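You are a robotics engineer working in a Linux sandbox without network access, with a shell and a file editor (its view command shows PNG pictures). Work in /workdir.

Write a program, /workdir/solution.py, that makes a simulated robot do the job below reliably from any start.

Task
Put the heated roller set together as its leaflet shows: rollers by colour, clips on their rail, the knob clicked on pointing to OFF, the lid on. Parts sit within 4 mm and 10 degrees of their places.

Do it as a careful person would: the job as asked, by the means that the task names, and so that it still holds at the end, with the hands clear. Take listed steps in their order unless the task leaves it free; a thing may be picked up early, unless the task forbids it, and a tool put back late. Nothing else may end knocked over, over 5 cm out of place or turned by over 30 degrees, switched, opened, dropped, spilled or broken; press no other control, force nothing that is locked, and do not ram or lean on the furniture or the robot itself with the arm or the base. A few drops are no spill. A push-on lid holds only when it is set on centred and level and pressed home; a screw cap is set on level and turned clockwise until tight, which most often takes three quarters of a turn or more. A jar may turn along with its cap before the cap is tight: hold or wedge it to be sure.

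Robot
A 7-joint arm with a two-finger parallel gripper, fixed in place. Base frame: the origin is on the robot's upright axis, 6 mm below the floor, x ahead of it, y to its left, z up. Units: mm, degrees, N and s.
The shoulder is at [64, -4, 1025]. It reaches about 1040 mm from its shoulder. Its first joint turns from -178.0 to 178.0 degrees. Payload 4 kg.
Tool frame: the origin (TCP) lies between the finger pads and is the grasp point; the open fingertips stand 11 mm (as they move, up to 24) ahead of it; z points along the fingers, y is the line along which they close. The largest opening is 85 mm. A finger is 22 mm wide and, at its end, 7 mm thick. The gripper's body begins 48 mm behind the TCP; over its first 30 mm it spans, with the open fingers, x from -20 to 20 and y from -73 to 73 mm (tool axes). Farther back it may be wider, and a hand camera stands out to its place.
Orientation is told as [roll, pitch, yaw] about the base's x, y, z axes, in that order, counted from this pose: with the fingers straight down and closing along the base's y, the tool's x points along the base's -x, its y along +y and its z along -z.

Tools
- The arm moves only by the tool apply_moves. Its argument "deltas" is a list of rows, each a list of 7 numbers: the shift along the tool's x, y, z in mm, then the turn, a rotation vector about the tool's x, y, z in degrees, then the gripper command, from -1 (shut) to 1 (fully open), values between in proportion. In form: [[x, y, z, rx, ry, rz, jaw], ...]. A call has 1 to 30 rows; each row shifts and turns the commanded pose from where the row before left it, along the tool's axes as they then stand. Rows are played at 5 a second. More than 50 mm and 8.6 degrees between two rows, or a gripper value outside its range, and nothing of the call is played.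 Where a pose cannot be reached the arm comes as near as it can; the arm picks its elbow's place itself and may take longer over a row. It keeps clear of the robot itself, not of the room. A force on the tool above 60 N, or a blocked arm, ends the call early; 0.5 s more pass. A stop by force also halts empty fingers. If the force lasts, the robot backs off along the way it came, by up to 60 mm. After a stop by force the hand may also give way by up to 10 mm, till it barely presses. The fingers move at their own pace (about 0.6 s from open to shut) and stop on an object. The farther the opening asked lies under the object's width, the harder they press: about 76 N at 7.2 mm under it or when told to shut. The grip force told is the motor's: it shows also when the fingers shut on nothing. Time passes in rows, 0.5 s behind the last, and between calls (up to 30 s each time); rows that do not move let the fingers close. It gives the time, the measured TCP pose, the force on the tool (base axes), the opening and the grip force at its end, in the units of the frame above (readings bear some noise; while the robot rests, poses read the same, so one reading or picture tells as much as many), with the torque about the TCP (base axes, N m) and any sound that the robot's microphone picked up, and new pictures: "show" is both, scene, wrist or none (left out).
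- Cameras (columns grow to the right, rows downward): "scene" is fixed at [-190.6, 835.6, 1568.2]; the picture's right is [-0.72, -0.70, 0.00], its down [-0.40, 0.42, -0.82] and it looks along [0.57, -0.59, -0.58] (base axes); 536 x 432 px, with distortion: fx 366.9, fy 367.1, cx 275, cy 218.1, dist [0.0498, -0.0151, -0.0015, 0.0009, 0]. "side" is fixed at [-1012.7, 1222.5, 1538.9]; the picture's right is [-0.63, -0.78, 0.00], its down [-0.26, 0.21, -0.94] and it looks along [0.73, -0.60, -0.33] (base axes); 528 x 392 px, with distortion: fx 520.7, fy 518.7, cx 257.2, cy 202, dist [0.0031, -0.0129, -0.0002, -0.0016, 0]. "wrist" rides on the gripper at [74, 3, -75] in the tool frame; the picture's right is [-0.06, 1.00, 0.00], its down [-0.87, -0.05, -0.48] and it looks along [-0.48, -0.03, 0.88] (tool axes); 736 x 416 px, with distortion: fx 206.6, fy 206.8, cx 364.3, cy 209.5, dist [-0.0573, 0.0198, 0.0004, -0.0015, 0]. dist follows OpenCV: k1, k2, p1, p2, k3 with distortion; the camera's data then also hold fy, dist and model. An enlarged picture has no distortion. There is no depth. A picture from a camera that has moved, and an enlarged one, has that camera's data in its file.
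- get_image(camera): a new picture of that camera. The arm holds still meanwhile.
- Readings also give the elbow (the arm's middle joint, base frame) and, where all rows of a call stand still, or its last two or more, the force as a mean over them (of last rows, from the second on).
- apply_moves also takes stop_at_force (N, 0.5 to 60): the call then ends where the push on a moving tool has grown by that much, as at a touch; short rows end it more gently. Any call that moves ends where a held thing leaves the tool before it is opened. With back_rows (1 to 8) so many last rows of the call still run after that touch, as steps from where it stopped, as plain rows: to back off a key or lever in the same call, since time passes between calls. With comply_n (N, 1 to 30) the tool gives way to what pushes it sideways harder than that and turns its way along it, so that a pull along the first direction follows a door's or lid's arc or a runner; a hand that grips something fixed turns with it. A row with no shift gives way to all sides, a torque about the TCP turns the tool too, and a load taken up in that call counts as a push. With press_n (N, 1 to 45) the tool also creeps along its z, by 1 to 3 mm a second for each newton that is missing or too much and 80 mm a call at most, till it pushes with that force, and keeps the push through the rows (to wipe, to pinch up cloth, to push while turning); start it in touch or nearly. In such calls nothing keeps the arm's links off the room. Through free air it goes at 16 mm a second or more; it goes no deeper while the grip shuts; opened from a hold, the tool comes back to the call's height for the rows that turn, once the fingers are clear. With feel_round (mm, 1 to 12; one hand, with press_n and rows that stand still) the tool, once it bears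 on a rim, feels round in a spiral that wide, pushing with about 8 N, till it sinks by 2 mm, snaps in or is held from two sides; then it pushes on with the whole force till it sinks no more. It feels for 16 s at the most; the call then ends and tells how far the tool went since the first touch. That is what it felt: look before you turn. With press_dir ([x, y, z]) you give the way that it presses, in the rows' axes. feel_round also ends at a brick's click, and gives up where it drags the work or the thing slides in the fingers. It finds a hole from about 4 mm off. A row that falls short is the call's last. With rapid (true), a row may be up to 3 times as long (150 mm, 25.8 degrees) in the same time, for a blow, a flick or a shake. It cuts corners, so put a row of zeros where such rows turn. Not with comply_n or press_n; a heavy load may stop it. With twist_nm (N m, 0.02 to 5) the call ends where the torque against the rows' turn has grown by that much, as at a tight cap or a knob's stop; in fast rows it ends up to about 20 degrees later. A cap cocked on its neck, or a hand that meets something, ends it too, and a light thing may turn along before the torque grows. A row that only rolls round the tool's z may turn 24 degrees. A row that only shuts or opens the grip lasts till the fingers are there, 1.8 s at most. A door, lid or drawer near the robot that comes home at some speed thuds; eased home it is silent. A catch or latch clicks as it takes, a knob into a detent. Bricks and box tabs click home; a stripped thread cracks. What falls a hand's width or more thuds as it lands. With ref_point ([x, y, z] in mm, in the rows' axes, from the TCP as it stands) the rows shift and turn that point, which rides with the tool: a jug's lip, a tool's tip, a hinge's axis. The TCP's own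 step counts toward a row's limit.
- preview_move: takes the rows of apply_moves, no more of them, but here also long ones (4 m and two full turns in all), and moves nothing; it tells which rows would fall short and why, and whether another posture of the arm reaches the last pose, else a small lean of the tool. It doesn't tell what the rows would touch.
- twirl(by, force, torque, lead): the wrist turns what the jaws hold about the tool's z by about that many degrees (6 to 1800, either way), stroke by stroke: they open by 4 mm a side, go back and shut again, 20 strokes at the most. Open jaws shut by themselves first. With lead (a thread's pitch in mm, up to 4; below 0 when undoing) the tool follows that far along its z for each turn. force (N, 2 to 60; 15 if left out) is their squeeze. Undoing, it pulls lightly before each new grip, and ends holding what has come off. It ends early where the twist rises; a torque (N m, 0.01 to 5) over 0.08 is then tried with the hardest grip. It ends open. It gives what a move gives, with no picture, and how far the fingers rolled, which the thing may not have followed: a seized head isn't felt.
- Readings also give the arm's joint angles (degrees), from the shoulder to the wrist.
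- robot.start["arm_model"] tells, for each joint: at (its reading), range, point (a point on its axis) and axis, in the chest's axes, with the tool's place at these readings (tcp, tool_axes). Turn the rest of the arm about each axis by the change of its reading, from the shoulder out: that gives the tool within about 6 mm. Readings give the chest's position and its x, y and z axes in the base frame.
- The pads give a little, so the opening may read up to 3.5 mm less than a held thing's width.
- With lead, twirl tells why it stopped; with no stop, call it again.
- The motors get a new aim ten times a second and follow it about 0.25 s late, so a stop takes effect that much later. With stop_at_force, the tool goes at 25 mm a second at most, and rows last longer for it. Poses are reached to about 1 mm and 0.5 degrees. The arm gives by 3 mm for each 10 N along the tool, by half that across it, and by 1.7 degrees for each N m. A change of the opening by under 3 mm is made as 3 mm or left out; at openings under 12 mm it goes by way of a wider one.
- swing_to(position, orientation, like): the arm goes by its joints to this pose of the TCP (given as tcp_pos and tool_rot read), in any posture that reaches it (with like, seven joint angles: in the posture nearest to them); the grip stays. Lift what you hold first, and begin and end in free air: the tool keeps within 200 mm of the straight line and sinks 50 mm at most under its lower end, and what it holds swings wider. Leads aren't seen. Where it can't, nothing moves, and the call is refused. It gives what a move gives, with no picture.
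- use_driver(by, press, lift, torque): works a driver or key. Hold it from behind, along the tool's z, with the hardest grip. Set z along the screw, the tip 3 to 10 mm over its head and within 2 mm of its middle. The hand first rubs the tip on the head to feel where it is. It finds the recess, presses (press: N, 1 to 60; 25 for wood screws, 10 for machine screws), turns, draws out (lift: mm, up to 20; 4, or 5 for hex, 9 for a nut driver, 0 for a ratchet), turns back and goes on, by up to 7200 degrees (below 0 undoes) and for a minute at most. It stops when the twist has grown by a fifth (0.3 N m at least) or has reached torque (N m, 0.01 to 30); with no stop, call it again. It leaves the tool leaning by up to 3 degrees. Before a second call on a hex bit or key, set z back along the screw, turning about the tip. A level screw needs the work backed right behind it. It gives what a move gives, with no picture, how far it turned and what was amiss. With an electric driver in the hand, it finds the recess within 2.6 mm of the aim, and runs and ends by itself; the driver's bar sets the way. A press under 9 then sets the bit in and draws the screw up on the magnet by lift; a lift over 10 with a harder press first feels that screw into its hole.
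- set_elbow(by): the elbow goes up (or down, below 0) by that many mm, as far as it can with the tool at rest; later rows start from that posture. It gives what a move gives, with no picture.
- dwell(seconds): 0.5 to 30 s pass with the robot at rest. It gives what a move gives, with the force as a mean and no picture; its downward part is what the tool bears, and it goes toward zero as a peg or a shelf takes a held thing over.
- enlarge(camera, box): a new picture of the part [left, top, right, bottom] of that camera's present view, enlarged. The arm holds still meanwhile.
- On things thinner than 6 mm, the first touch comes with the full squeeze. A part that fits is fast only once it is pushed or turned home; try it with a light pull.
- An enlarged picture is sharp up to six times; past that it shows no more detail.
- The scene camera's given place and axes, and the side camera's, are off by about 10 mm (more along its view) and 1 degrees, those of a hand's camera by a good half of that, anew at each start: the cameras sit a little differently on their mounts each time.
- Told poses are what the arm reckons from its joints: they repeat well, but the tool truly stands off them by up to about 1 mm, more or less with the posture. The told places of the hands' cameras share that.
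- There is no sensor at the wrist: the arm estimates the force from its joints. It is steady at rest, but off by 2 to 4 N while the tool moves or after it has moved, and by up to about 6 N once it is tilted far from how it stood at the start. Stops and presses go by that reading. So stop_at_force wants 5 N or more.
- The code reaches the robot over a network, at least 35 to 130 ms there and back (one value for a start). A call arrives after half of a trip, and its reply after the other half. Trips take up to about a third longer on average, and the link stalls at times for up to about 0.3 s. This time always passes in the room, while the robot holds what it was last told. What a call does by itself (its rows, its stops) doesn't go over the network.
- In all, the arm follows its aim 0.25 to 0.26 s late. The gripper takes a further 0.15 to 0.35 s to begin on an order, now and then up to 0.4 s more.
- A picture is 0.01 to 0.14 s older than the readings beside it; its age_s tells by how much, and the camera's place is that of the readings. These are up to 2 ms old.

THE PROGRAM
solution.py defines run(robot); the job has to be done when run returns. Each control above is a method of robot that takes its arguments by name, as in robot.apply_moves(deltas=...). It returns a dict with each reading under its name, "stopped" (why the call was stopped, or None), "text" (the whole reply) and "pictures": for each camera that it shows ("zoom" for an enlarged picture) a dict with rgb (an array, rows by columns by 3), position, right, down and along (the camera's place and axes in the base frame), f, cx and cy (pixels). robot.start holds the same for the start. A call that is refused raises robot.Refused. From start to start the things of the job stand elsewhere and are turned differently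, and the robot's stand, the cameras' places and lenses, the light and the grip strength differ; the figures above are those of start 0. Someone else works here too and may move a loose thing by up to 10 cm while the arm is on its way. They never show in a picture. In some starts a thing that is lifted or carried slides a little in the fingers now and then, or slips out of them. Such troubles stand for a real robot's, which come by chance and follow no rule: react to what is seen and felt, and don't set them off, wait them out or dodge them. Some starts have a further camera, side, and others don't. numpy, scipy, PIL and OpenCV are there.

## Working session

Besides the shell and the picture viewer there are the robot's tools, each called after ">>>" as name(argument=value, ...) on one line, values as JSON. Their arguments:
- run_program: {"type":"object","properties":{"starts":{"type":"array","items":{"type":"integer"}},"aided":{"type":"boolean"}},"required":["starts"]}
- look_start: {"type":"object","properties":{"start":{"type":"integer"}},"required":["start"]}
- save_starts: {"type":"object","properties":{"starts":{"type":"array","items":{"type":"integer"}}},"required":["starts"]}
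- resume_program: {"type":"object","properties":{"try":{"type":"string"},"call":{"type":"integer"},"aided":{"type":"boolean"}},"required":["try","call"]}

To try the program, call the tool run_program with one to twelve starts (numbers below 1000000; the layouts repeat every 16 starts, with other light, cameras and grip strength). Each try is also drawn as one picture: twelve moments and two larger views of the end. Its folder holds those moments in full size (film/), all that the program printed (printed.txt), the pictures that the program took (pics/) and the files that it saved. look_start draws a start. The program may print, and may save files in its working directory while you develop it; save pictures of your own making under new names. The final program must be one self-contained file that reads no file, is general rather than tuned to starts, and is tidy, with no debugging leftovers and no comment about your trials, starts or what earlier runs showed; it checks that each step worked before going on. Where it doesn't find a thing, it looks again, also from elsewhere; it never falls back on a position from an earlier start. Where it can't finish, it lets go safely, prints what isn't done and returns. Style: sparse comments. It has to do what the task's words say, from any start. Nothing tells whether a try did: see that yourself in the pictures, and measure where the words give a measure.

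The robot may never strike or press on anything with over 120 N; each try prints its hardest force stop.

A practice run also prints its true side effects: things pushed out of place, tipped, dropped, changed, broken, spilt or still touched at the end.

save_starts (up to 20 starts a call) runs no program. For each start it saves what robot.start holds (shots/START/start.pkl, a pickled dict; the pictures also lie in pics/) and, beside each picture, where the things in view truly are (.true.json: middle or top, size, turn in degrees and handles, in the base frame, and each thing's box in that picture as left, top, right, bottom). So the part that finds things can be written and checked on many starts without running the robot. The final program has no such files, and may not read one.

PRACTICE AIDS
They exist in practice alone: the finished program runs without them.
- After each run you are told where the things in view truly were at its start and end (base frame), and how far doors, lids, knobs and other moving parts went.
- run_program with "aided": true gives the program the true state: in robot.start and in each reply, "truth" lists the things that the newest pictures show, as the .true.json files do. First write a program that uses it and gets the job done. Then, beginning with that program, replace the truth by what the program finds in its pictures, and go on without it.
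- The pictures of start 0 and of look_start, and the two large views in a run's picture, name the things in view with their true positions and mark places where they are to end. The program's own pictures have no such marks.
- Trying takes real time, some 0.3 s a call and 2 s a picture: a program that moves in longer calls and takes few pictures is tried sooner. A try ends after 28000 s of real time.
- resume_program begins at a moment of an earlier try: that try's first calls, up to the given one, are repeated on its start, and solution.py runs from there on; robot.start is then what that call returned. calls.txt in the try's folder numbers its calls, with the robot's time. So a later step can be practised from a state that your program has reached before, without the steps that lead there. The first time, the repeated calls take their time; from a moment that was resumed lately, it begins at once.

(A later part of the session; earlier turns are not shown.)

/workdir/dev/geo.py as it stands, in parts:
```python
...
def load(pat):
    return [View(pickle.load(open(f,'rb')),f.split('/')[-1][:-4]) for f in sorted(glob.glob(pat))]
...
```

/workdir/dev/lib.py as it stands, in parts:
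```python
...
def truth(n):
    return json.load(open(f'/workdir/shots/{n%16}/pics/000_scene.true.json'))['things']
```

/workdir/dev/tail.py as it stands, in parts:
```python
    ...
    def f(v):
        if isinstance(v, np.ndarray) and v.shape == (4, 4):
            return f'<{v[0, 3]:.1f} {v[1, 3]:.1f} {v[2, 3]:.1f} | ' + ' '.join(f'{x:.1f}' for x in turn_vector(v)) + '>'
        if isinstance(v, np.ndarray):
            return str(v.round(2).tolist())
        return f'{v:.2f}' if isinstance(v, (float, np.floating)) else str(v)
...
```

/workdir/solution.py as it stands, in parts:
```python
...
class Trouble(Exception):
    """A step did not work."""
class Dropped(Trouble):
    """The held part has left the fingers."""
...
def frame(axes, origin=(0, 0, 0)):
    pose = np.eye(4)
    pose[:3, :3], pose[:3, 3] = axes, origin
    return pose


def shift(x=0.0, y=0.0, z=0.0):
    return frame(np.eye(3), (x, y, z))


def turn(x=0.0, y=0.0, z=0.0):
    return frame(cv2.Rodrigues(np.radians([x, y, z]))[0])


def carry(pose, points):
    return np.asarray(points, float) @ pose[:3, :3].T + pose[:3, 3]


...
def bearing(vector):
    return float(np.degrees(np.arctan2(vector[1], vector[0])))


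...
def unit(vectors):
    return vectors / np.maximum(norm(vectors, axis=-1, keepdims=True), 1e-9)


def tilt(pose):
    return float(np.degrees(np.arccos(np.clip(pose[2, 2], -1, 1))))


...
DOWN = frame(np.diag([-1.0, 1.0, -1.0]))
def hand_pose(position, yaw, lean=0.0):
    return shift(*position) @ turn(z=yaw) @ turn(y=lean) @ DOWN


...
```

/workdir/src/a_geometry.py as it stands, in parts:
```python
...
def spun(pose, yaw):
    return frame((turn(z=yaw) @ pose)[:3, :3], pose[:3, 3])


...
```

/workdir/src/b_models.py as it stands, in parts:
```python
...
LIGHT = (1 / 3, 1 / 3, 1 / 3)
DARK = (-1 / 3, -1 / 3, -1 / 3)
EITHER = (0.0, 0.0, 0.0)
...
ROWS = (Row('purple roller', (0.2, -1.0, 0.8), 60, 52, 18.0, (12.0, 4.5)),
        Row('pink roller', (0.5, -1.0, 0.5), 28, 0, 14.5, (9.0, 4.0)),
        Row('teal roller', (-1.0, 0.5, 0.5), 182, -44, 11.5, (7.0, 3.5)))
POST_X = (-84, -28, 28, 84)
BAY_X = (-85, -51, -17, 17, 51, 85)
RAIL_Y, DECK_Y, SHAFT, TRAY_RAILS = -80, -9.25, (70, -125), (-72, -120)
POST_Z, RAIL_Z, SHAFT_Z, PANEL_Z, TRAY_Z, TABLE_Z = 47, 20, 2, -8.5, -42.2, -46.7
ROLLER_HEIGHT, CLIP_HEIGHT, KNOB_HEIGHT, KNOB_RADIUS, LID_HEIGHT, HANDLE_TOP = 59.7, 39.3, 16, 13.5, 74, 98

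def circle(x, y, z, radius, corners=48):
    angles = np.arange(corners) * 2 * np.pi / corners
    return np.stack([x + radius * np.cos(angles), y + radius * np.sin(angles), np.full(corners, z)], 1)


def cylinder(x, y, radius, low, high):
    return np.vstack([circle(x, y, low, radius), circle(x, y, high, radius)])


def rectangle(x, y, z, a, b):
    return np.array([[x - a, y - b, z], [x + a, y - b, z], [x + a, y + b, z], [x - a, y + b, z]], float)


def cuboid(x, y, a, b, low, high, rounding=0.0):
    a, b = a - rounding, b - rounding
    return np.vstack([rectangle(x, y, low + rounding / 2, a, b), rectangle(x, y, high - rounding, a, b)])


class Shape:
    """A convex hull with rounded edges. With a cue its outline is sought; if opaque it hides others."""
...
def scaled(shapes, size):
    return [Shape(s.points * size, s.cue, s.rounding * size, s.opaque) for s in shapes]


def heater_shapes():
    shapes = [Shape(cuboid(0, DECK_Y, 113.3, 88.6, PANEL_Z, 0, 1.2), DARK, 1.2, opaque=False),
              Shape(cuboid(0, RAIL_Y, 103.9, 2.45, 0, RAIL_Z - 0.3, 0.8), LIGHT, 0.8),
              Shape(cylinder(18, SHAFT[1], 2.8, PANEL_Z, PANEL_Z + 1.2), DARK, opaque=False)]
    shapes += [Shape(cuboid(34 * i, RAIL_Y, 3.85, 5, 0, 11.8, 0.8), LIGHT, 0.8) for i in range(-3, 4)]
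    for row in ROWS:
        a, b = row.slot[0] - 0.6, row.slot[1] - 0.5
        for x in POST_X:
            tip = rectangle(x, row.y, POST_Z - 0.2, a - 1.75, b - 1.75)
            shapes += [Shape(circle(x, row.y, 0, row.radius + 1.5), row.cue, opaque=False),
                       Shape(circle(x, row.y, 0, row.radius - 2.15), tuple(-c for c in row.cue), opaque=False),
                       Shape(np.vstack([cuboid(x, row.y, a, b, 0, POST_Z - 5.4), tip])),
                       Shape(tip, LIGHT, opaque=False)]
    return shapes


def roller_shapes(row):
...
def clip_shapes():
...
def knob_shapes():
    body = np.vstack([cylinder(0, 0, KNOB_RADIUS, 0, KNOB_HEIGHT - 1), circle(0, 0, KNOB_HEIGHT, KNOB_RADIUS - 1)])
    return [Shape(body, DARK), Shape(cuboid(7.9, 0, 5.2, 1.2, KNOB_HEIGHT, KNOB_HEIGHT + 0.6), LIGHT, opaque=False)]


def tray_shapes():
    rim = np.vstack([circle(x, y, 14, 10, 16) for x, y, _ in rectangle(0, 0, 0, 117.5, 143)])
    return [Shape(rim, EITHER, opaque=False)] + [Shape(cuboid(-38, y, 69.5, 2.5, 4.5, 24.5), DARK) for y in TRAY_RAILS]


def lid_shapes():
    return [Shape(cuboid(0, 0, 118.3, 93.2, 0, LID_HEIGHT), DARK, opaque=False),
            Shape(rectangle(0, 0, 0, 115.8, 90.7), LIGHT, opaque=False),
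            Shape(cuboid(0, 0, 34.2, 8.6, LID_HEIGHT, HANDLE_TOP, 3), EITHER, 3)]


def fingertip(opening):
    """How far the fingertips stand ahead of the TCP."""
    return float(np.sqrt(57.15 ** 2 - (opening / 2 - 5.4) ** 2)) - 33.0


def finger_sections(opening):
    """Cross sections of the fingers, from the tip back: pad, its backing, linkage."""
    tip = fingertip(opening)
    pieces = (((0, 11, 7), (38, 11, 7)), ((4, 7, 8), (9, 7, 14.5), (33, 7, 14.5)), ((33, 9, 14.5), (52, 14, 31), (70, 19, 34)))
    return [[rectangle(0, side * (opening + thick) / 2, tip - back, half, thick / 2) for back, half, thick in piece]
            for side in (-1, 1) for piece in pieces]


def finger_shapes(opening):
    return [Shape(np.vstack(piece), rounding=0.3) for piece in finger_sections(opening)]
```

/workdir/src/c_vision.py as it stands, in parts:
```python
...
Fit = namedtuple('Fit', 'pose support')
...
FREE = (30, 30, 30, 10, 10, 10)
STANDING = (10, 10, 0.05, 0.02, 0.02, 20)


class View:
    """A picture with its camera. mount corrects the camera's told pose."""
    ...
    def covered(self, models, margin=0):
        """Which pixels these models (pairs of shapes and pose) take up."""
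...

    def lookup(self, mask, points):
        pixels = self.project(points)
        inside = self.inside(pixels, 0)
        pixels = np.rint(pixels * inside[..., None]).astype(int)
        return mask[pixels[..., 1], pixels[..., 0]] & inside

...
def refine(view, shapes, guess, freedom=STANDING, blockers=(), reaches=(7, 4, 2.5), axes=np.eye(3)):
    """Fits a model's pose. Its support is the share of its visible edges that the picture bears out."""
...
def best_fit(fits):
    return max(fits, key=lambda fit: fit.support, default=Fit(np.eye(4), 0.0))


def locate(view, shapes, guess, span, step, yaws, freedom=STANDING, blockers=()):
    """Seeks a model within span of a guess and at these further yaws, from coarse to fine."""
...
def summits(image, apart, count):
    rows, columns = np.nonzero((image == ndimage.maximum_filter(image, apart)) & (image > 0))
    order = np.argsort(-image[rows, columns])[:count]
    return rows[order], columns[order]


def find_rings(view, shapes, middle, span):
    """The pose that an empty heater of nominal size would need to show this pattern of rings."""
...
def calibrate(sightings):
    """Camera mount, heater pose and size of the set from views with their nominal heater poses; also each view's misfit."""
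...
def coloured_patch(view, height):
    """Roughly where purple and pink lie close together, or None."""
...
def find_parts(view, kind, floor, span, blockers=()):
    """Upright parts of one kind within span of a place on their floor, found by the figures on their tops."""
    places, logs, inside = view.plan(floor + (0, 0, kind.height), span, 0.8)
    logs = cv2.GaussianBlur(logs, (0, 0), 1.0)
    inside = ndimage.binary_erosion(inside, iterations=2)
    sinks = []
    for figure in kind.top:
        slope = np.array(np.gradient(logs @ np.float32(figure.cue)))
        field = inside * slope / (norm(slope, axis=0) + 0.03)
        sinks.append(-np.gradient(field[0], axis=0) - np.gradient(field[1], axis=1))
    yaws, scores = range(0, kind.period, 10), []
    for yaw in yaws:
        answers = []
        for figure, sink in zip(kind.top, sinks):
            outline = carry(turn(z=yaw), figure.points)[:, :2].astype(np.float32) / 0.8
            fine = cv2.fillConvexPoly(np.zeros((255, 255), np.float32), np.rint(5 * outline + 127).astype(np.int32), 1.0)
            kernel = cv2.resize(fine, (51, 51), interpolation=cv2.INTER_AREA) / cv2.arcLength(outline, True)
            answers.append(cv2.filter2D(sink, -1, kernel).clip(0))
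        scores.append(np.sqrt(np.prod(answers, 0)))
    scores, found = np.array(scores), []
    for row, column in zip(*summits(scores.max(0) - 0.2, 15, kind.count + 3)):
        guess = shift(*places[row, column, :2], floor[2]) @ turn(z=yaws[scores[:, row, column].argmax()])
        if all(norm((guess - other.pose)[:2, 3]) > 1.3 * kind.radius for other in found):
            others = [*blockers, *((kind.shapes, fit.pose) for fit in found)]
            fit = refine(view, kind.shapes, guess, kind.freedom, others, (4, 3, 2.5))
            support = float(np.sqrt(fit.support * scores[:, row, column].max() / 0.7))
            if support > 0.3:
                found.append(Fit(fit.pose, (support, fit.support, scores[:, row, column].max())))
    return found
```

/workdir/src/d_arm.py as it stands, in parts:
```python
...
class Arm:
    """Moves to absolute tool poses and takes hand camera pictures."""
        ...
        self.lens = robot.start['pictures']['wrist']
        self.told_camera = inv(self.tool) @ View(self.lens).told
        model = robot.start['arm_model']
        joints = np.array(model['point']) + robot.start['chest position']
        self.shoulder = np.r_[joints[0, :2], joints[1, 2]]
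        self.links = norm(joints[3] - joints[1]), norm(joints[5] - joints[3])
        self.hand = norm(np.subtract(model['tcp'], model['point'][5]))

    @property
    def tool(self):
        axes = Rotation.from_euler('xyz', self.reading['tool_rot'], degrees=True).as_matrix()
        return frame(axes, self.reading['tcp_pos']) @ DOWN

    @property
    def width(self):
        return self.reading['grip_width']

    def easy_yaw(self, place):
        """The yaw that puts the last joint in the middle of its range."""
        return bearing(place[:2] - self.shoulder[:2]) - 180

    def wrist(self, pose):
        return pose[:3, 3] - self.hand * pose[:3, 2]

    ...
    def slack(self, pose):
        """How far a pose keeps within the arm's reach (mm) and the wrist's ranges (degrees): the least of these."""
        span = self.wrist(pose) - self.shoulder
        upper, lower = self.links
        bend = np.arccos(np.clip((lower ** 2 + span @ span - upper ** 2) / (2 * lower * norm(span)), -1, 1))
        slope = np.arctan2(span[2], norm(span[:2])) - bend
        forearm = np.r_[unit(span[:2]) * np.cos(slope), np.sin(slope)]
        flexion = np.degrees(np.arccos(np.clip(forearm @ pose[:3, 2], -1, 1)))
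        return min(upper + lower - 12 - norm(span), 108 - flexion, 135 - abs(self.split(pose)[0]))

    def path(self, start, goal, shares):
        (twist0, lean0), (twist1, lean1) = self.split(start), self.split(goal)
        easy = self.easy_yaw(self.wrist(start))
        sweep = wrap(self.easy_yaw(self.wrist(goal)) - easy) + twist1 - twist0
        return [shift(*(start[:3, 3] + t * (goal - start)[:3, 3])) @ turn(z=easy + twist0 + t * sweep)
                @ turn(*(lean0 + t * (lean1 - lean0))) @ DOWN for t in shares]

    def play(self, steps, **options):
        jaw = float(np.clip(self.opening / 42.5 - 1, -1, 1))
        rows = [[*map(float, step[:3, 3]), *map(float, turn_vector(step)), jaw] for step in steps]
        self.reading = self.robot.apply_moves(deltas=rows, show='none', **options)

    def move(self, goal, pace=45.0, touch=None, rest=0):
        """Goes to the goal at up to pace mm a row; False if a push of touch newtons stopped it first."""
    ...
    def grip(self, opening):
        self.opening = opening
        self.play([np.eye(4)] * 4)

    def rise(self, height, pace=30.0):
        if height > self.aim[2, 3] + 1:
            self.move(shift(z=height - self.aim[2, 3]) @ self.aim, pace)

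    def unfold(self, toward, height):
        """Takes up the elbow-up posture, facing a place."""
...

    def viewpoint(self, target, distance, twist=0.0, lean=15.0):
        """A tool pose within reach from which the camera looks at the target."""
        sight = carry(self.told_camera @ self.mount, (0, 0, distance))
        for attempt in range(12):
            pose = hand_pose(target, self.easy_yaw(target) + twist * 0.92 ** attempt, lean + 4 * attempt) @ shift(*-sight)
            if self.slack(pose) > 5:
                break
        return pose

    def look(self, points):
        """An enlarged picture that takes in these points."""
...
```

```bash
cd /workdir && python3 - <<'E'
s=open('src/b_models.py').read()
s=s.replace("13.5, 74, 98","13.5, 74.7, 98.6")
s=s.replace("cuboid(0, 0, 118.3, 93.2, 0, LID_HEIGHT)","cuboid(0, 0, 118, 93, 0, LID_HEIGHT)").replace("115.8, 90.7","115.8, 90.8").replace("cuboid(0, 0, 34.2, 8.6,","cuboid(0, 0, 34.3, 8.25,")
s=s.replace("(70, -125)","(69.6, -125)")
s=s.replace('''              Shape(cylinder(18, SHAFT''','''              Shape(cylinder(*SHAFT, 2.85, PANEL_Z, SHAFT_Z), EITHER),
              Shape(cylinder(18, SHAFT''')
s=s.replace('''def fingertip(opening):''','''Kind = namedtuple('Kind', 'name shapes top height radius period width depths grip_yaws squeeze seats entry')


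def make_kinds(size):
    """The parts in the leaflet's order.

    top: two figures on the part's top; period: its symmetry; width, depths, grip_yaws, squeeze: how it may be gripped;
    seats: its places in the heater's frame; entry: how far over its seat it begins to slide on.
    """
    def kind(name, shapes, top, height, radius, period, width, depths, grip_yaws, squeeze, seats, entry):
        top = [Shape(points, cue, opaque=False) for points, cue in top]
        seats = [frame(seat[:3, :3], size * seat[:3, 3]) for seat in seats]
        return Kind(name, scaled(shapes, size), scaled(top, size), size * height, size * radius, period,
                    size * width, depths, grip_yaws, squeeze, seats, size * entry)

    anywhere = range(0, 360, 15)
    rollers = [kind(row.name, roller_shapes(row),
                    [(circle(0, 0, 0, row.radius), np.add(row.cue, 0.12)), (rectangle(0, 0, 0, *row.slot), DARK)],
                    ROLLER_HEIGHT, row.radius, 180, 2 * row.radius, (16, 11), anywhere, 5.5,
                    [shift(x, row.y) for x in POST_X], POST_Z) for row in ROWS]
    clip = kind('clip', clip_shapes(), [(rectangle(0, y, 0, 9, 1.4), LIGHT) for y in (-7, 7)],
                CLIP_HEIGHT, 12, 180, 18, (11, 8, 6), (90, 270), 5,
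                [shift(x, RAIL_Y, 2) for x in BAY_X], RAIL_Z - 2)
    knob = kind('knob', knob_shapes(), [(circle(0, 0, 0, KNOB_RADIUS), DARK), (rectangle(7.9, 0, 0, 5.2, 1.3), LIGHT)],
                KNOB_HEIGHT, KNOB_RADIUS, 360, 2 * KNOB_RADIUS, (10, 8), anywhere, 9,
                [shift(*SHAFT, PANEL_Z + 0.5) @ turn(z=180)], SHAFT_Z - PANEL_Z)
    lid = kind('lid', lid_shapes(), [], HANDLE_TOP, 150, 180, 16.5, (15, 10), (0, 180), 9,
               [shift(0, DECK_Y, PANEL_Z)], -PANEL_Z)
    return [*rollers, clip, knob, lid]


def fingertip(opening):''')
s=s.replace('''    return [Shape(np.vstack(piece), rounding=0.3) for piece in finger_sections(opening)]
''','''    return [Shape(np.vstack(piece), rounding=0.3) for piece in finger_sections(opening)]


def hand_points(opening):
    """Points on the fingers, closest at their tips, and on the gripper's body and camera."""
    points = [cuboid(0, 0, 20, 73, -78, -48), cylinder(0, 0, 45, -140, -80), cuboid(74, 0, 22, 30, -100, -62)]
    for piece in finger_sections(opening):
        for low, high in zip(piece, piece[1:]):
            for ring in (low + share * (high - low) for share in (0, 0.25, 0.6)):
                points += [ring + share * (np.roll(ring, 1, 0) - ring) for share in (0, 0.25, 0.5, 0.75)]
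    return np.vstack(points)


def clearances(points, poses, models):
    """For each of the poses, how near these points come to any of the models (10 mm at the most)."""
    clouds = np.array([carry(pose, points) for pose in poses], np.float32)
    gaps = np.full(clouds.shape[:2], 10.0)
    for shapes, pose in models:
        local = carry(inv(pose), clouds)
        for shape in (s for s in shapes if s.opaque):
            low, high = shape.points.min(0), shape.points.max(0)
            near = (abs(local - (low + high) / 2) < (high - low) / 2 + 10).all(-1)
            heights = local[near] @ shape.planes[:, :3].T + shape.planes[:, 3]
            gaps[near] = np.minimum(gaps[near], heights.max(1) - shape.rounding)
    return gaps.min(1)
''')
open('src/b_models.py','w').write(s)

s=open('src/c_vision.py').read()
a=s.index("    for row, column in zip(*summits(scores.max(0) - 0.2")
s=s[:a]+'''    for row, column in zip(*summits(scores.max(0) - 0.42, 15, len(kind.seats) + 4)):
        guess = shift(*places[row, column, :2], floor[2]) @ turn(z=yaws[scores[:, row, column].argmax()])
        if all(norm((guess - other.pose)[:2, 3]) > 1.3 * kind.radius for other in found):
            others = [*blockers, *((kind.shapes, fit.pose) for fit in found)]
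            fit = refine(view, kind.shapes, guess, UPRIGHT, others, (4, 3, 2.5))
            support = (fit.support + scores[:, row, column].max()) / 2
            if support > 0.62:
                found.append(Fit(fit.pose, support))
    return sorted(found, key=lambda fit: -fit.support)
'''
s=s.replace('''    inside = ndimage.binary_erosion(inside, iterations=2)
''','''    inside = ndimage.binary_erosion(inside & ~view.lookup(view.covered(blockers), places), iterations=2)
''')
s=s.replace('''STANDING = (10, 10, 0.05, 0.02, 0.02, 20)
''','''STANDING = (10, 10, 0.3, 0.02, 0.02, 20)
UPRIGHT = (10, 10, 1.5, 0.02, 0.02, 20)
''')
open('src/c_vision.py','w').write(s)

s=open('src/d_arm.py').read()
s=s.replace('''        return min(upper + lower - 12 - norm(span), 108''','''        return min(upper + lower - 12 - norm(span), norm(span) - 330, 108''')
a=s.index("        return [shift(*(start[:3, 3] + t"); b=s.index("    def play")
s=s[:a]+'''        return [self.drawn_in(shift(*(start[:3, 3] + t * (goal - start)[:3, 3])) @ turn(z=easy + twist0 + t * sweep)
                              @ turn(*(lean0 + t * (lean1 - lean0))) @ DOWN) for t in shares]

    def drawn_in(self, pose):
        """The pose, shifted level toward the robot if it lies beyond reach."""
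        span = self.wrist(pose) - self.shoulder
        excess = norm(span[:2]) - np.sqrt(max((sum(self.links) - 6) ** 2 - span[2] ** 2, 0))
        return shift(*-max(excess, 0) * unit(span[:2])) @ pose

'''+s[b:]
s=s.replace('''        self.play([np.eye(4)] * 4)
''','''        self.play([np.eye(4)] * 3)
''')
s=s.replace('''    def easy_yaw''','''    @property
    def holding(self):
        return self.reading['grip_force'] > 8 and self.width > self.opening + 1

    def easy_yaw''')
a=s.index("    def viewpoint"); b=s.index("    def look")
s=s[:a]+'''    def travel(self, goal, height):
        """Goes to the goal, crossing at no less than this height."""
        self.rise(height)
        self.move(self.drawn_in(shift(z=max(height - goal[2, 3], 0)) @ goal), rest=2 * (goal[2, 3] > height - 1))
        if goal[2, 3] <= height - 1:
            self.move(goal, 30, rest=2)

    def viewpoint(self, target, distance, twist=0.0, lean=15.0):
        """A tool pose within reach from which the camera sees the target clear of the fingers."""
        sight = self.told_camera[:3, 3] + distance * turn(y=-17)[:3, 2]
        for attempt in range(12):
            pose = hand_pose(target, self.easy_yaw(target) + twist * 0.92 ** attempt, lean + 4 * attempt) @ shift(*-sight)
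            if self.slack(pose) > 5:
                break
        return self.drawn_in(pose)

'''+s[b:]
open('src/d_arm.py','w').write(s)
E
cat > src/e_job.py <<'E'


# ---------------------------------------------------------------- the job

Plan = namedtuple('Plan', 'merit pose grasp seat spin')


class Job:
    def __init__(self, robot):
        self.arm = Arm(robot)
        self.pictures = robot.start['pictures']
        self.heater = self.tray = None
        self.size, self.kinds = 1.0, make_kinds(1.0)
        self.heater_model, self.tray_model, self.body = heater_shapes(), tray_shapes(), []
        self.done = {kind.name: set() for kind in self.kinds}
        self.loose = []
        self.safe_height = self.arm.tool[2, 3]

    # ------------------------------------------------------------ looking

    def spot(self, x, y, z):
        return carry(self.heater, self.size * np.array([x, y, z]))

    def look_at(self, middle, radius, distance, twist=0.0, lean=15.0):
        self.arm.travel(self.arm.viewpoint(middle, distance, twist, lean), self.safe_height)
        return self.arm.look(circle(*middle, radius))

    def first_sighting(self):
        arm = self.arm
        level = arm.tool[2, 3] - 270
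        cameras = sorted(self.pictures, key=lambda name: name != 'wrist')
        hints = [coloured_patch(View(self.pictures[name]), level) for name in cameras]
        places = [hint for hint in hints if hint is not None and 300 < norm(hint[:2]) < 1000]
        places += [carry(turn(z=angle), (620, 0, level)) for angle in (0, 50, 100, -50, -100)]
        arm.rise(level + 350)
        arm.unfold(places[0], level + 350)
        for place in places:
            view = self.look_at(place, 330, 430)
            fit = find_rings(view, self.heater_model, place, 480)
            note('first', *fit)
            if fit.support > 0.7:
                return view, fit.pose
        raise Trouble('the heater was not found')

    def measure(self):
        """Finds the heater from several sides, which also tells its size and how the hand camera sits."""
        sightings = [self.first_sighting()]
        sides = ((0, 340, 0, 15), (-110, 290, 85, -5), (110, 290, -85, -5), (90, 250, -20, 25), (-90, 260, 20, 0))
        for aside, distance, twist, lean in sides * 3:
            self.arm.mount, self.heater, self.size, misfits = calibrate(sightings)
            note('cal', self.arm.mount, self.heater @ shift(y=-27 * self.size), self.size * 252, misfits)
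            if misfits.max() > 1.2:
                sightings = sightings[-1:]
                self.heater = sightings[0][1]
            elif len(sightings) > len(sides):
                break
            self.safe_height = self.heater[2, 3] + 130
            view = self.look_at(self.spot(aside, -20, 0), 130 + abs(aside), distance, twist, lean)
            fit = find_rings(view, self.heater_model, self.heater[:3, 3], 260)
            note('fit', *fit)
            if fit.support > 0.7:
                sightings.append((view, fit.pose))
        else:
            raise Trouble('the heater could not be measured')
        self.kinds = make_kinds(self.size)
        self.heater_model, self.tray_model = scaled(heater_shapes(), self.size), scaled(tray_shapes(), self.size)
        self.body = scaled([Shape(cuboid(0, -27, 126, 117, TABLE_Z, PANEL_Z)),
                            Shape(cuboid(0, DECK_Y, 113.3, 88.6, PANEL_Z, 0))], self.size)
        self.safe_height = self.spot(0, 0, ROLLER_HEIGHT)[2] + 45

    def seated(self):
        return [(kind.shapes, self.heater @ kind.seats[seat]) for kind in self.kinds for seat in self.done[kind.name]]

    def obstacles(self, without=None):
        table = Shape(cuboid(0, 0, 2000, 2000, -300, self.size * TABLE_Z))
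        models = [([*self.heater_model, *self.body, table], self.heater), *self.seated()]
        if self.tray is not None:
            models.append(([*self.tray_model, *scaled(tray_walls(), self.size)], self.tray))
        return models + [(shapes, pose) for shapes, pose in self.loose if pose is not without]

    def follow_heater(self, view, blockers=()):
        """Updates the heater's pose from a picture, if it is still about where it was."""
        fit = refine(view, self.heater_model, self.heater, STANDING, [*self.seated(), *blockers], (10, 5, 3, 2.5))
        note('heater', inv(self.heater) @ fit.pose, fit.support)
        if fit.support > 0.55:
            self.heater = shift(*fit.pose[:3, 3]) @ turn(z=bearing(fit.pose[:, 0]))
        return fit.support > 0.55

    def seek_heater(self, held=None):
        for twist in (0, 60, -60):
            view = self.look_at(self.spot(0, -20, 0), 240, 380, twist)
            blockers = [(held[0], self.arm.tool @ held[1])] if held else []
            shapes = self.heater_model + [Shape(carry(inv(self.heater) @ pose, s.points), s.cue, s.rounding, s.opaque)
                                          for model, pose in self.seated() for s in model]
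            fit = locate(view, shapes, self.heater, 130, 6, range(-40, 41, 5), STANDING, blockers)
            note('seek heater', inv(self.heater) @ fit.pose, fit.support)
            if fit.support > 0.55:
                self.heater = fit.pose
                return
        raise Trouble('the heater was not found again')

    def seek_tray(self):
        for x, y, twist in ((300, -40, 60), (300, -40, 0), (380, 60, -50), (-300, -40, 0)):
            view = self.look_at(self.spot(x, y, TABLE_Z), 280, 440, twist)
            fit = locate(view, self.tray_model, shift(*self.spot(x, y, TABLE_Z)), 170, 10, range(0, 360, 6))
            fit = best_fit([fit, refine(view, self.tray_model, spun(fit.pose, 180))])
            note('seek tray', inv(self.heater) @ fit.pose, fit.support)
            if fit.support > 0.45:
                self.tray = fit.pose
                return
        raise Trouble('the tray was not found')

    def find_in_tray(self, kind):
        """Yields the poses of such parts, view by view: first where they belong in the tray, then farther round."""
        home = {'clip': (-38, -96, 100), 'knob': (80, -100, 80)}.get(kind.name, (0, 45, 150))
        for (x, y, radius), twist in ((home, 0), (home, 70), ((0, 0, 200), -50), ((0, 0, 300), 20)):
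            if self.tray is None:
                self.seek_tray()
            floor = carry(self.tray, self.size * np.array([x, y, TRAY_Z - TABLE_Z]))
            radius *= self.size
            view = self.look_at(floor + (0, 0, kind.height), radius, np.clip(2.2 * radius, 250, 420), twist)
            blockers, self.loose = [(self.body, self.heater), *self.seated()], []
            for other in self.kinds[:-1]:
                left = len(other.seats) - len(self.done[other.name])
                if left and other.height >= kind.height:
                    fits = find_parts(view, other, floor, radius + 20, blockers)[:left]
                    note('found', other.name, *[f.support for f in fits])
                    self.loose += [(other.shapes, fit.pose) for fit in fits]
            tray = refine(view, self.tray_model, self.tray, STANDING, self.loose)
            note('tray', inv(self.tray) @ tray.pose, tray.support)
            if tray.support < 0.35:
                self.seek_tray()
            yield [pose for shapes, pose in self.loose if shapes is kind.shapes]

    def find_lid(self, kind):
        self.loose = []
        for x, y, twist in ((-300, -40, 0), (-300, -40, -50), (-380, 60, 0), (-330, -160, 40), (0, -200, 0), (300, -40, 0)):
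            view = self.look_at(self.spot(x, y, 0), 260, 400, twist)
            fit = locate(view, kind.shapes, shift(*self.spot(x, y, TABLE_Z)), 170, 10, range(0, 180, 6))
            note('lid', inv(self.heater) @ fit.pose, fit.support)
            yield [fit.pose] if fit.support > 0.6 else []

    # ------------------------------------------------------------ planning

    def lifted(self, pose):
        """A part's pose, raised till it clears the rollers on the heater."""
        return shift(z=self.spot(0, 0, ROLLER_HEIGHT)[2] + 12 - pose[2, 3]) @ pose

    def merits(self, kind, pose, grasps, play):
        """How well the hand can hold a part at this pose by each grasp; below 0 it cannot."""
        arm = self.arm
        slack = np.array([min(arm.slack(pose @ grasp), arm.slack(self.lifted(pose) @ grasp)) for grasp in grasps])
        merits = np.full(len(grasps), -99.0)
        if slack.max() > 0:
            tools = [pose @ grasp for grasp, room in zip(grasps, slack) if room > 0]
            gaps = clearances(hand_points(kind.width + play), tools, self.obstacles(pose))
            merits[slack > 0] = np.minimum(gaps, 2.5 + np.minimum(slack[slack > 0], 40) / 16)
        return merits

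    def plan(self, kind, poses):
        """The best choice of part, grasp and seat, or None."""
        choices = [(yaw, lean, depth) for yaw in kind.grip_yaws for lean in range(0, 56, 11) for depth in kind.depths]
        grasps = [hand_pose((0, 0, kind.height - depth / 2), yaw, lean) @ shift(z=depth / 2 - fingertip(kind.width))
                  for yaw, lean, depth in choices]
        costs = np.array([0.06 * lean + 0.25 * (kind.depths[0] - depth) for _, lean, depth in choices])
        seat = min(set(range(len(kind.seats))) - self.done[kind.name])
        spins = range(0, 360, kind.period)
        placing = [self.merits(kind, self.heater @ kind.seats[seat] @ turn(z=spin), grasps, RELEASE) for spin in spins]
        plans = []
        for pose in poses:
            picking = self.merits(kind, pose, grasps, APPROACH)
            for spin, merits in zip(spins, placing):
                worst = np.minimum(picking, merits)
                total = np.where(worst > -0.5, worst + 0.2 * (picking + merits) - costs, -np.inf)
                if total.max() > -np.inf:
                    plans.append(Plan(total.max(), pose, grasps[total.argmax()], seat, spin))
                    note('  option', choices[total.argmax()], spin, picking[total.argmax()], merits[total.argmax()], total.max())
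        return max(plans, key=lambda plan: plan.merit, default=None)

    def choose(self, kind):
        seen = False
        for poses in (self.find_lid if kind.name == 'lid' else self.find_in_tray)(kind):
            plan = self.plan(kind, poses) if poses else None
            if plan:
                return plan
            seen = seen or bool(poses)
        raise Trouble(f'no {kind.name} could be ' + ('gripped' if seen else 'found'))

    # ------------------------------------------------------------ handling

    def look_close(self, kind, pose, margin):
        return self.arm.look(carry(pose, cylinder(0, 0, kind.radius + margin, 0, kind.height)))

    def pick(self, kind, plan):
        """Takes the part up; gives its pose in the tool's frame."""
        arm, pose = self.arm, plan.pose
        others = [model for model in self.obstacles(pose)[1:]]
        arm.opening = 85.0
        arm.travel(arm.drawn_in(shift(z=kind.depths[0] + 20) @ pose @ plan.grasp), self.safe_height)
        view = self.look_close(kind, pose, 25)
        fit = refine(view, kind.shapes, pose, UPRIGHT, others, (12, 7, 4, 2.5))
        note('hover', inv(pose) @ fit.pose, fit.support, 'z', (fit.pose[2, 3] - self.heater[2, 3]) / self.size)
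        if fit.support < 0.5:
            raise Trouble(f'the {kind.name} was no longer where it had been seen')
        goal = fit.pose @ plan.grasp
        arm.opening = kind.width + APPROACH
        arm.move(shift(z=kind.depths[0] + 8) @ goal, 10, rest=3)
        if not arm.move(goal, 5, touch=7):
            raise Trouble(f'the fingers met something beside the {kind.name}')
        note('at grasp', inv(goal) @ arm.tool)
        arm.grip(kind.width - kind.squeeze)
        note('gripped', arm.width - kind.width, arm.reading['grip_force'], arm.reading['wrist_force'], arm.reading['joint angles'])
        if not arm.holding or abs(arm.width - kind.width) > 4:
            raise Trouble(f'the fingers missed the {kind.name}')
        held = inv(plan.grasp)
        held[::2, 3] = (inv(arm.tool) @ fit.pose)[::2, 3]
        arm.move(shift(z=22) @ arm.aim, 10)
        return held

    def aim_at_seat(self, kind, seat, held):
        """Hovers over the seat and measures both the heater and how the part lies in the fingers."""
        arm = self.arm
        for _ in range(4):
            goal = self.lifted(self.heater @ seat) @ inv(held)
            arm.travel(goal, goal[2, 3])
            if not arm.holding:
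                raise Dropped(f'the {kind.name} slipped out')
            part = arm.tool @ held
            view = arm.look(np.vstack([carry(part, cylinder(0, 0, kind.radius + 6, 0, kind.height)),
                                       carry(self.heater @ seat, circle(0, 0, 0, 55))]))
            behind = refine(view, kind.shapes, part, IN_HAND, (), (12, 7, 4, 2.5), arm.tool[:3, :3])
            note('in hand', inv(arm.tool) @ behind.pose @ inv(held), behind.support, 'foot', inv(part) @ behind.pose)
            if behind.support > 0.4:
                held = inv(arm.tool) @ behind.pose
            if self.follow_heater(view, [(kind.shapes, arm.tool @ held)]):
                return held
            self.seek_heater((kind.shapes, held))
        raise Trouble('the heater was not seen clearly')

    def place(self, kind, plan, held):
        arm, seat = self.arm, kind.seats[plan.seat] @ turn(z=plan.spin)
        held = self.aim_at_seat(kind, seat, held)
        goal = self.heater @ seat @ inv(held)
        arm.move(shift(z=kind.entry + 6) @ goal, 20, rest=1)
        note('entry', inv(arm.aim) @ arm.tool)
        free = arm.move(shift(z=-2) @ goal, 4, touch=10)
        gap = arm.tool[2, 3] - goal[2, 3]
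        note('inserted', free, 'gap', gap, inv(goal) @ arm.tool, arm.reading['wrist_force'])
        if kind.name in ('knob', 'lid'):
            free = arm.move(shift(z=-18) @ goal, 1.5, touch=44)
            gap = arm.tool[2, 3] - goal[2, 3]
            note('pressed', free, 'gap', gap, inv(goal) @ arm.tool, arm.reading['wrist_force'])
        arm.grip(kind.width + RELEASE)
        arm.move(shift(z=kind.depths[0] + 20) @ arm.aim, 12, rest=1)
        arm.opening = 85.0
        arm.move(shift(z=10) @ arm.aim, rest=3)

    def check(self, kind, plan):
        seat = self.heater @ kind.seats[plan.seat]
        view = self.look_close(kind, seat, 20)
        fit = refine(view, kind.shapes, seat, FREE, [*self.seated(), (self.heater_model, self.heater)], (12, 7, 4, 2.5))
        note('CHECK', kind.name, inv(seat) @ fit.pose, fit.support)
        self.done[kind.name].add(plan.seat)

    def assemble(self):
        self.measure()
        for kind in self.kinds:
            while len(self.done[kind.name]) < len(kind.seats):
                plan = self.choose(kind)
                self.place(kind, plan, self.pick(kind, plan))
                self.check(kind, plan)


def run(robot):
    job = Job(robot)
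    try:
        job.assemble()
    except Trouble as trouble:
        print(trouble)
    job.arm.rise(job.safe_height + 80)
E
python3 - <<'E'
s=open('/workdir/src/b_models.py').read()
s=s.replace('''def lid_shapes''','''def tray_walls():
    walls = ((0, 151, 127.5, 2), (0, -151, 127.5, 2), (125.5, 0, 2, 153), (-125.5, 0, 2, 153))
    return [Shape(cuboid(0, 0, 127, 153, 0, TRAY_Z - TABLE_Z - 1))] + [Shape(cuboid(*wall, 0, 14)) for wall in walls]


def lid_shapes''')
s=s.replace('''Kind = namedtuple''','''APPROACH, RELEASE = 8, 3.5  # how much wider than a part the fingers open to take it and to let it go
Kind = namedtuple''')
open('/workdir/src/b_models.py','w').write(s)
s=open('/workdir/src/c_vision.py').read()
s=s.replace('''UPRIGHT = (10, 10, 1.5, 0.02, 0.02, 20)
''','''UPRIGHT = (10, 10, 1.5, 0.02, 0.02, 20)
IN_HAND = (5, 2, 2, 0.5, 6, 4)
''')
open('/workdir/src/c_vision.py','w').write(s)
E
cat > dev/build.sh <<'E'
#!/bin/bash
# build.sh dev|final
cd /workdir
if [ "$1" = dev ]; then cat src/*.py dev/tail.py > solution.py; else cat src/*.py | grep -v '^ *note(' > solution.py; fi
python3 -m py_compile solution.py && python3 -m pyflakes solution.py 2>/dev/null; wc -l solution.py
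E
chmod +x dev/build.sh; dev/build.sh dev
cat > /tmp/t.py <<'E'
exec(open('/workdir/dev/lib.py').read())
def note(*a): pass
class R: pass
for n in range(16):
    r=R(); r.start=pickle.load(open(f'shots/{n}/start.pkl','rb'))
    j=Job(r); T=truth(n); h=T[0]; s=j.size=h['size'][0]/252
    j.heater=shift(*h['centre'][:2],h['foot_top_z'][0]+46.7*s)@turn(z=h['yaw'])@shift(y=27*s)
    j.kinds=make_kinds(s); j.heater_model=scaled(heater_shapes(),s)
    for t in T[1:]:
        k=j.kinds[['large','mediu','small','rolle'].index(t['name'][:5])]
        j.loose.append((k.shapes,shift(*t['centre'][:2],t['foot_top_z'][0])@turn(z=t['yaw'])))
    line=f'{n}:'; t0=time.time()
    for k in j.kinds[:4]:
        line+=' |'
        while (P:=[p for sh,p in j.loose if sh is k.shapes]):
            pl=j.plan(k,P)
            if pl is None: line+=' NONE'; j.loose=[m for m in j.loose if m[0] is not k.shapes]; break
            line+=f' {180-tilt(pl.grasp):.0f}/{pl.merit:.1f}'
            j.loose=[m for m in j.loose if m[1] is not pl.pose]; j.done[k.name].add(pl.seat)
    print(line,f'{time.time()-t0:.0f}s',flush=True)
E
timeout 550 python3 /tmp/t.py
```

```text
1076 solution.py
0: | 11/6.3 11/6.3 11/6.3 11/6.3 | 0/6.7 0/6.9 0/7.0 11/6.3 | 0/7.0 0/7.0 0/7.0 11/6.3 | 0/7.0 0/0.9 0/1.1 15s
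1: | 0/7.0 0/7.0 0/7.0 0/7.0 | 0/7.0 0/7.0 0/7.0 0/7.0 | 0/7.0 0/7.0 0/7.0 0/7.0 | 0/7.0 0/1.4 0/1.4 15s
2: | 0/7.0 0/7.0 0/7.0 0/7.0 | 0/7.0 0/7.0 0/7.0 0/7.0 | 0/7.0 0/7.0 0/7.0 0/7.0 | 0/4.5 0/0.7 0/0.8 15s
3: | 0/7.0 0/7.0 0/7.0 0/6.6 | 0/7.0 0/7.0 0/7.0 0/6.6 | 0/7.0 0/7.0 0/7.0 0/6.4 | 0/7.0 0/1.5 0/1.5 16s
4: | 22/5.7 22/5.6 22/5.5 33/4.5 | 11/6.3 11/6.3 11/6.3 22/5.7 | 11/6.3 11/6.3 22/5.7 22/5.7 | 0/6.5 0/1.9 0/2.3 11s
5: | 0/7.0 0/6.9 0/6.9 0/6.6 | 0/7.0 0/7.0 0/7.0 11/6.3 | 0/7.0 0/7.0 11/6.3 11/6.3 | 0/7.0 0/1.1 0/1.5 15s
6: | 11/6.3 11/6.3 11/6.3 11/6.1 | 11/6.3 11/6.3 0/6.4 11/6.1 | 0/6.5 11/6.3 11/6.3 11/6.3 | 0/7.0 0/2.6 0/2.6 14s
7: | 0/6.8 0/7.0 0/7.0 0/7.0 | 0/7.0 0/7.0 0/7.0 0/7.0 | 0/7.0 0/7.0 0/7.0 0/7.0 | 0/7.0 0/1.2 0/1.2 16s
8: | 11/6.3 11/6.3 11/6.3 0/6.4 | 11/6.3 11/6.3 0/6.7 0/7.0 | 11/6.3 0/6.7 0/7.0 0/7.0 | 0/6.8 0/2.0 0/1.9 15s
9: | 11/6.3 11/6.3 11/6.2 11/6.2 | 11/6.3 11/6.3 0/6.5 0/6.4 | 0/6.3 0/6.5 0/6.4 11/6.3 | 0/6.8 0/2.4 0/2.4 15s
10: | 11/6.3 11/6.3 0/6.4 0/6.6 | 0/6.5 0/6.8 0/7.0 0/6.4 | 0/7.0 0/7.0 0/7.0 0/6.6 | 0/7.0 0/1.1 0/1.1 16s
11: | 11/6.3 0/6.8 0/7.0 0/7.0 | 0/6.8 0/7.0 0/7.0 0/7.0 | 0/7.0 0/7.0 0/7.0 0/7.0 | 0/5.6 0/1.2 NONE 16s
12: | 11/6.3 11/6.3 11/6.0 11/6.0 | 11/6.3 0/6.5 0/6.5 11/6.3 | 0/7.0 0/7.0 0/7.0 11/6.3 | 0/7.0 0/1.1 0/1.1 15s
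13: | 0/7.0 0/7.0 0/7.0 0/7.0 | 0/7.0 0/7.0 0/7.0 0/7.0 | 0/7.0 0/7.0 0/7.0 0/7.0 | 0/7.0 0/1.3 0/1.3 17s
14: | 0/7.0 0/7.0 0/7.0 0/7.0 | 0/7.0 0/7.0 0/7.0 0/7.0 | 0/7.0 0/7.0 0/7.0 0/7.0 | 0/7.0 0/1.1 0/0.8 15s
15: | 22/5.7 11/6.3 11/6.3 11/6.3 | 11/6.3 11/6.3 0/6.6 0/6.7 | 11/6.3 0/6.7 0/7.0 0/6.8 | 0/6.9 0/1.5 0/1.6 15s
```

```bash
cd /workdir && wc -l src/*.py
```

```text
   80 src/a_geometry.py
  193 src/b_models.py
  319 src/c_vision.py
  152 src/d_arm.py
  280 src/e_job.py
 1024 total
```

>>> run_program(starts=[0], aided=true)

```text
start 0: the program ran to its end; ended at 651 s after 390 calls; force stops 0; side effects: none; picture: runs/007_start0/film.png
truly, at the start (base frame, mm): roller heater middle [483.0, 476.0, 680.0], turned -52.0 degrees; large hair roller middle [709.0, 293.0, 669.0], turned 31.0 degrees; large hair roller middle [633.0, 154.0, 669.0], turned 155.0 degrees; large hair roller middle [676.0, 236.0, 669.0], turned -96.0 degrees; large hair roller middle [683.0, 357.0, 669.0], turned 84.0 degrees; medium hair roller middle [598.0, 314.0, 669.0], turned -140.0 degrees; medium hair roller middle [758.0, 208.0, 669.0], turned 158.0 degrees; medium hair roller middle [647.0, 293.0, 669.0], turned 99.0 degrees; medium hair roller middle [630.0, 233.0, 669.0], turned 95.0 degrees; small hair roller middle [715.0, 238.0, 669.0], turned -98.0 degrees; small hair roller middle [591.0, 260.0, 669.0], turned 117.0 degrees; small hair roller middle [630.0, 327.0, 669.0], turned -18.0 degrees; small hair roller middle [672.0, 193.0, 669.0], turned -106.0 degrees; roller clip middle [488.0, 276.0, 661.0], turned 114.0 degrees; roller clip middle [517.0, 244.0, 662.0], turned 109.0 degrees; roller clip middle [515.0, 205.0, 661.0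], turned 105.0 degrees
truly, at the end (base frame, mm): roller heater middle [495.0, 485.0, 680.0], turned -47.0 degrees; large hair roller middle [496.0, 584.0, 705.0], turned 133.0 degrees; large hair roller middle [594.0, 478.0, 705.0], turned -47.0 degrees; large hair roller middle [528.0, 548.0, 705.0], turned -46.0 degrees; large hair roller middle [561.0, 513.0, 705.0], turned 133.0 degrees; medium hair roller middle [528.0, 483.0, 705.0], turned -48.0 degrees; medium hair roller middle [561.0, 448.0, 705.0], turned 133.0 degrees; medium hair roller middle [496.0, 518.0, 705.0], turned 132.0 degrees; medium hair roller middle [464.0, 554.0, 705.0], turned 133.0 degrees; small hair roller middle [533.0, 423.0, 705.0], turned -47.0 degrees; small hair roller middle [468.0, 493.0, 705.0], turned 133.0 degrees; small hair roller middle [500.0, 458.0, 705.0], turned 134.0 degrees; small hair roller middle [436.0, 528.0, 705.0], turned -47.0 degrees; roller clip middle [431.0, 488.0, 698.0], turned 132.0 degrees; roller clip middle [451.0, 466.0, 698.0], turned 133.0 degrees; roller clip middle [470.0, 445.0, 698.0], turned 132.0 degrees
```

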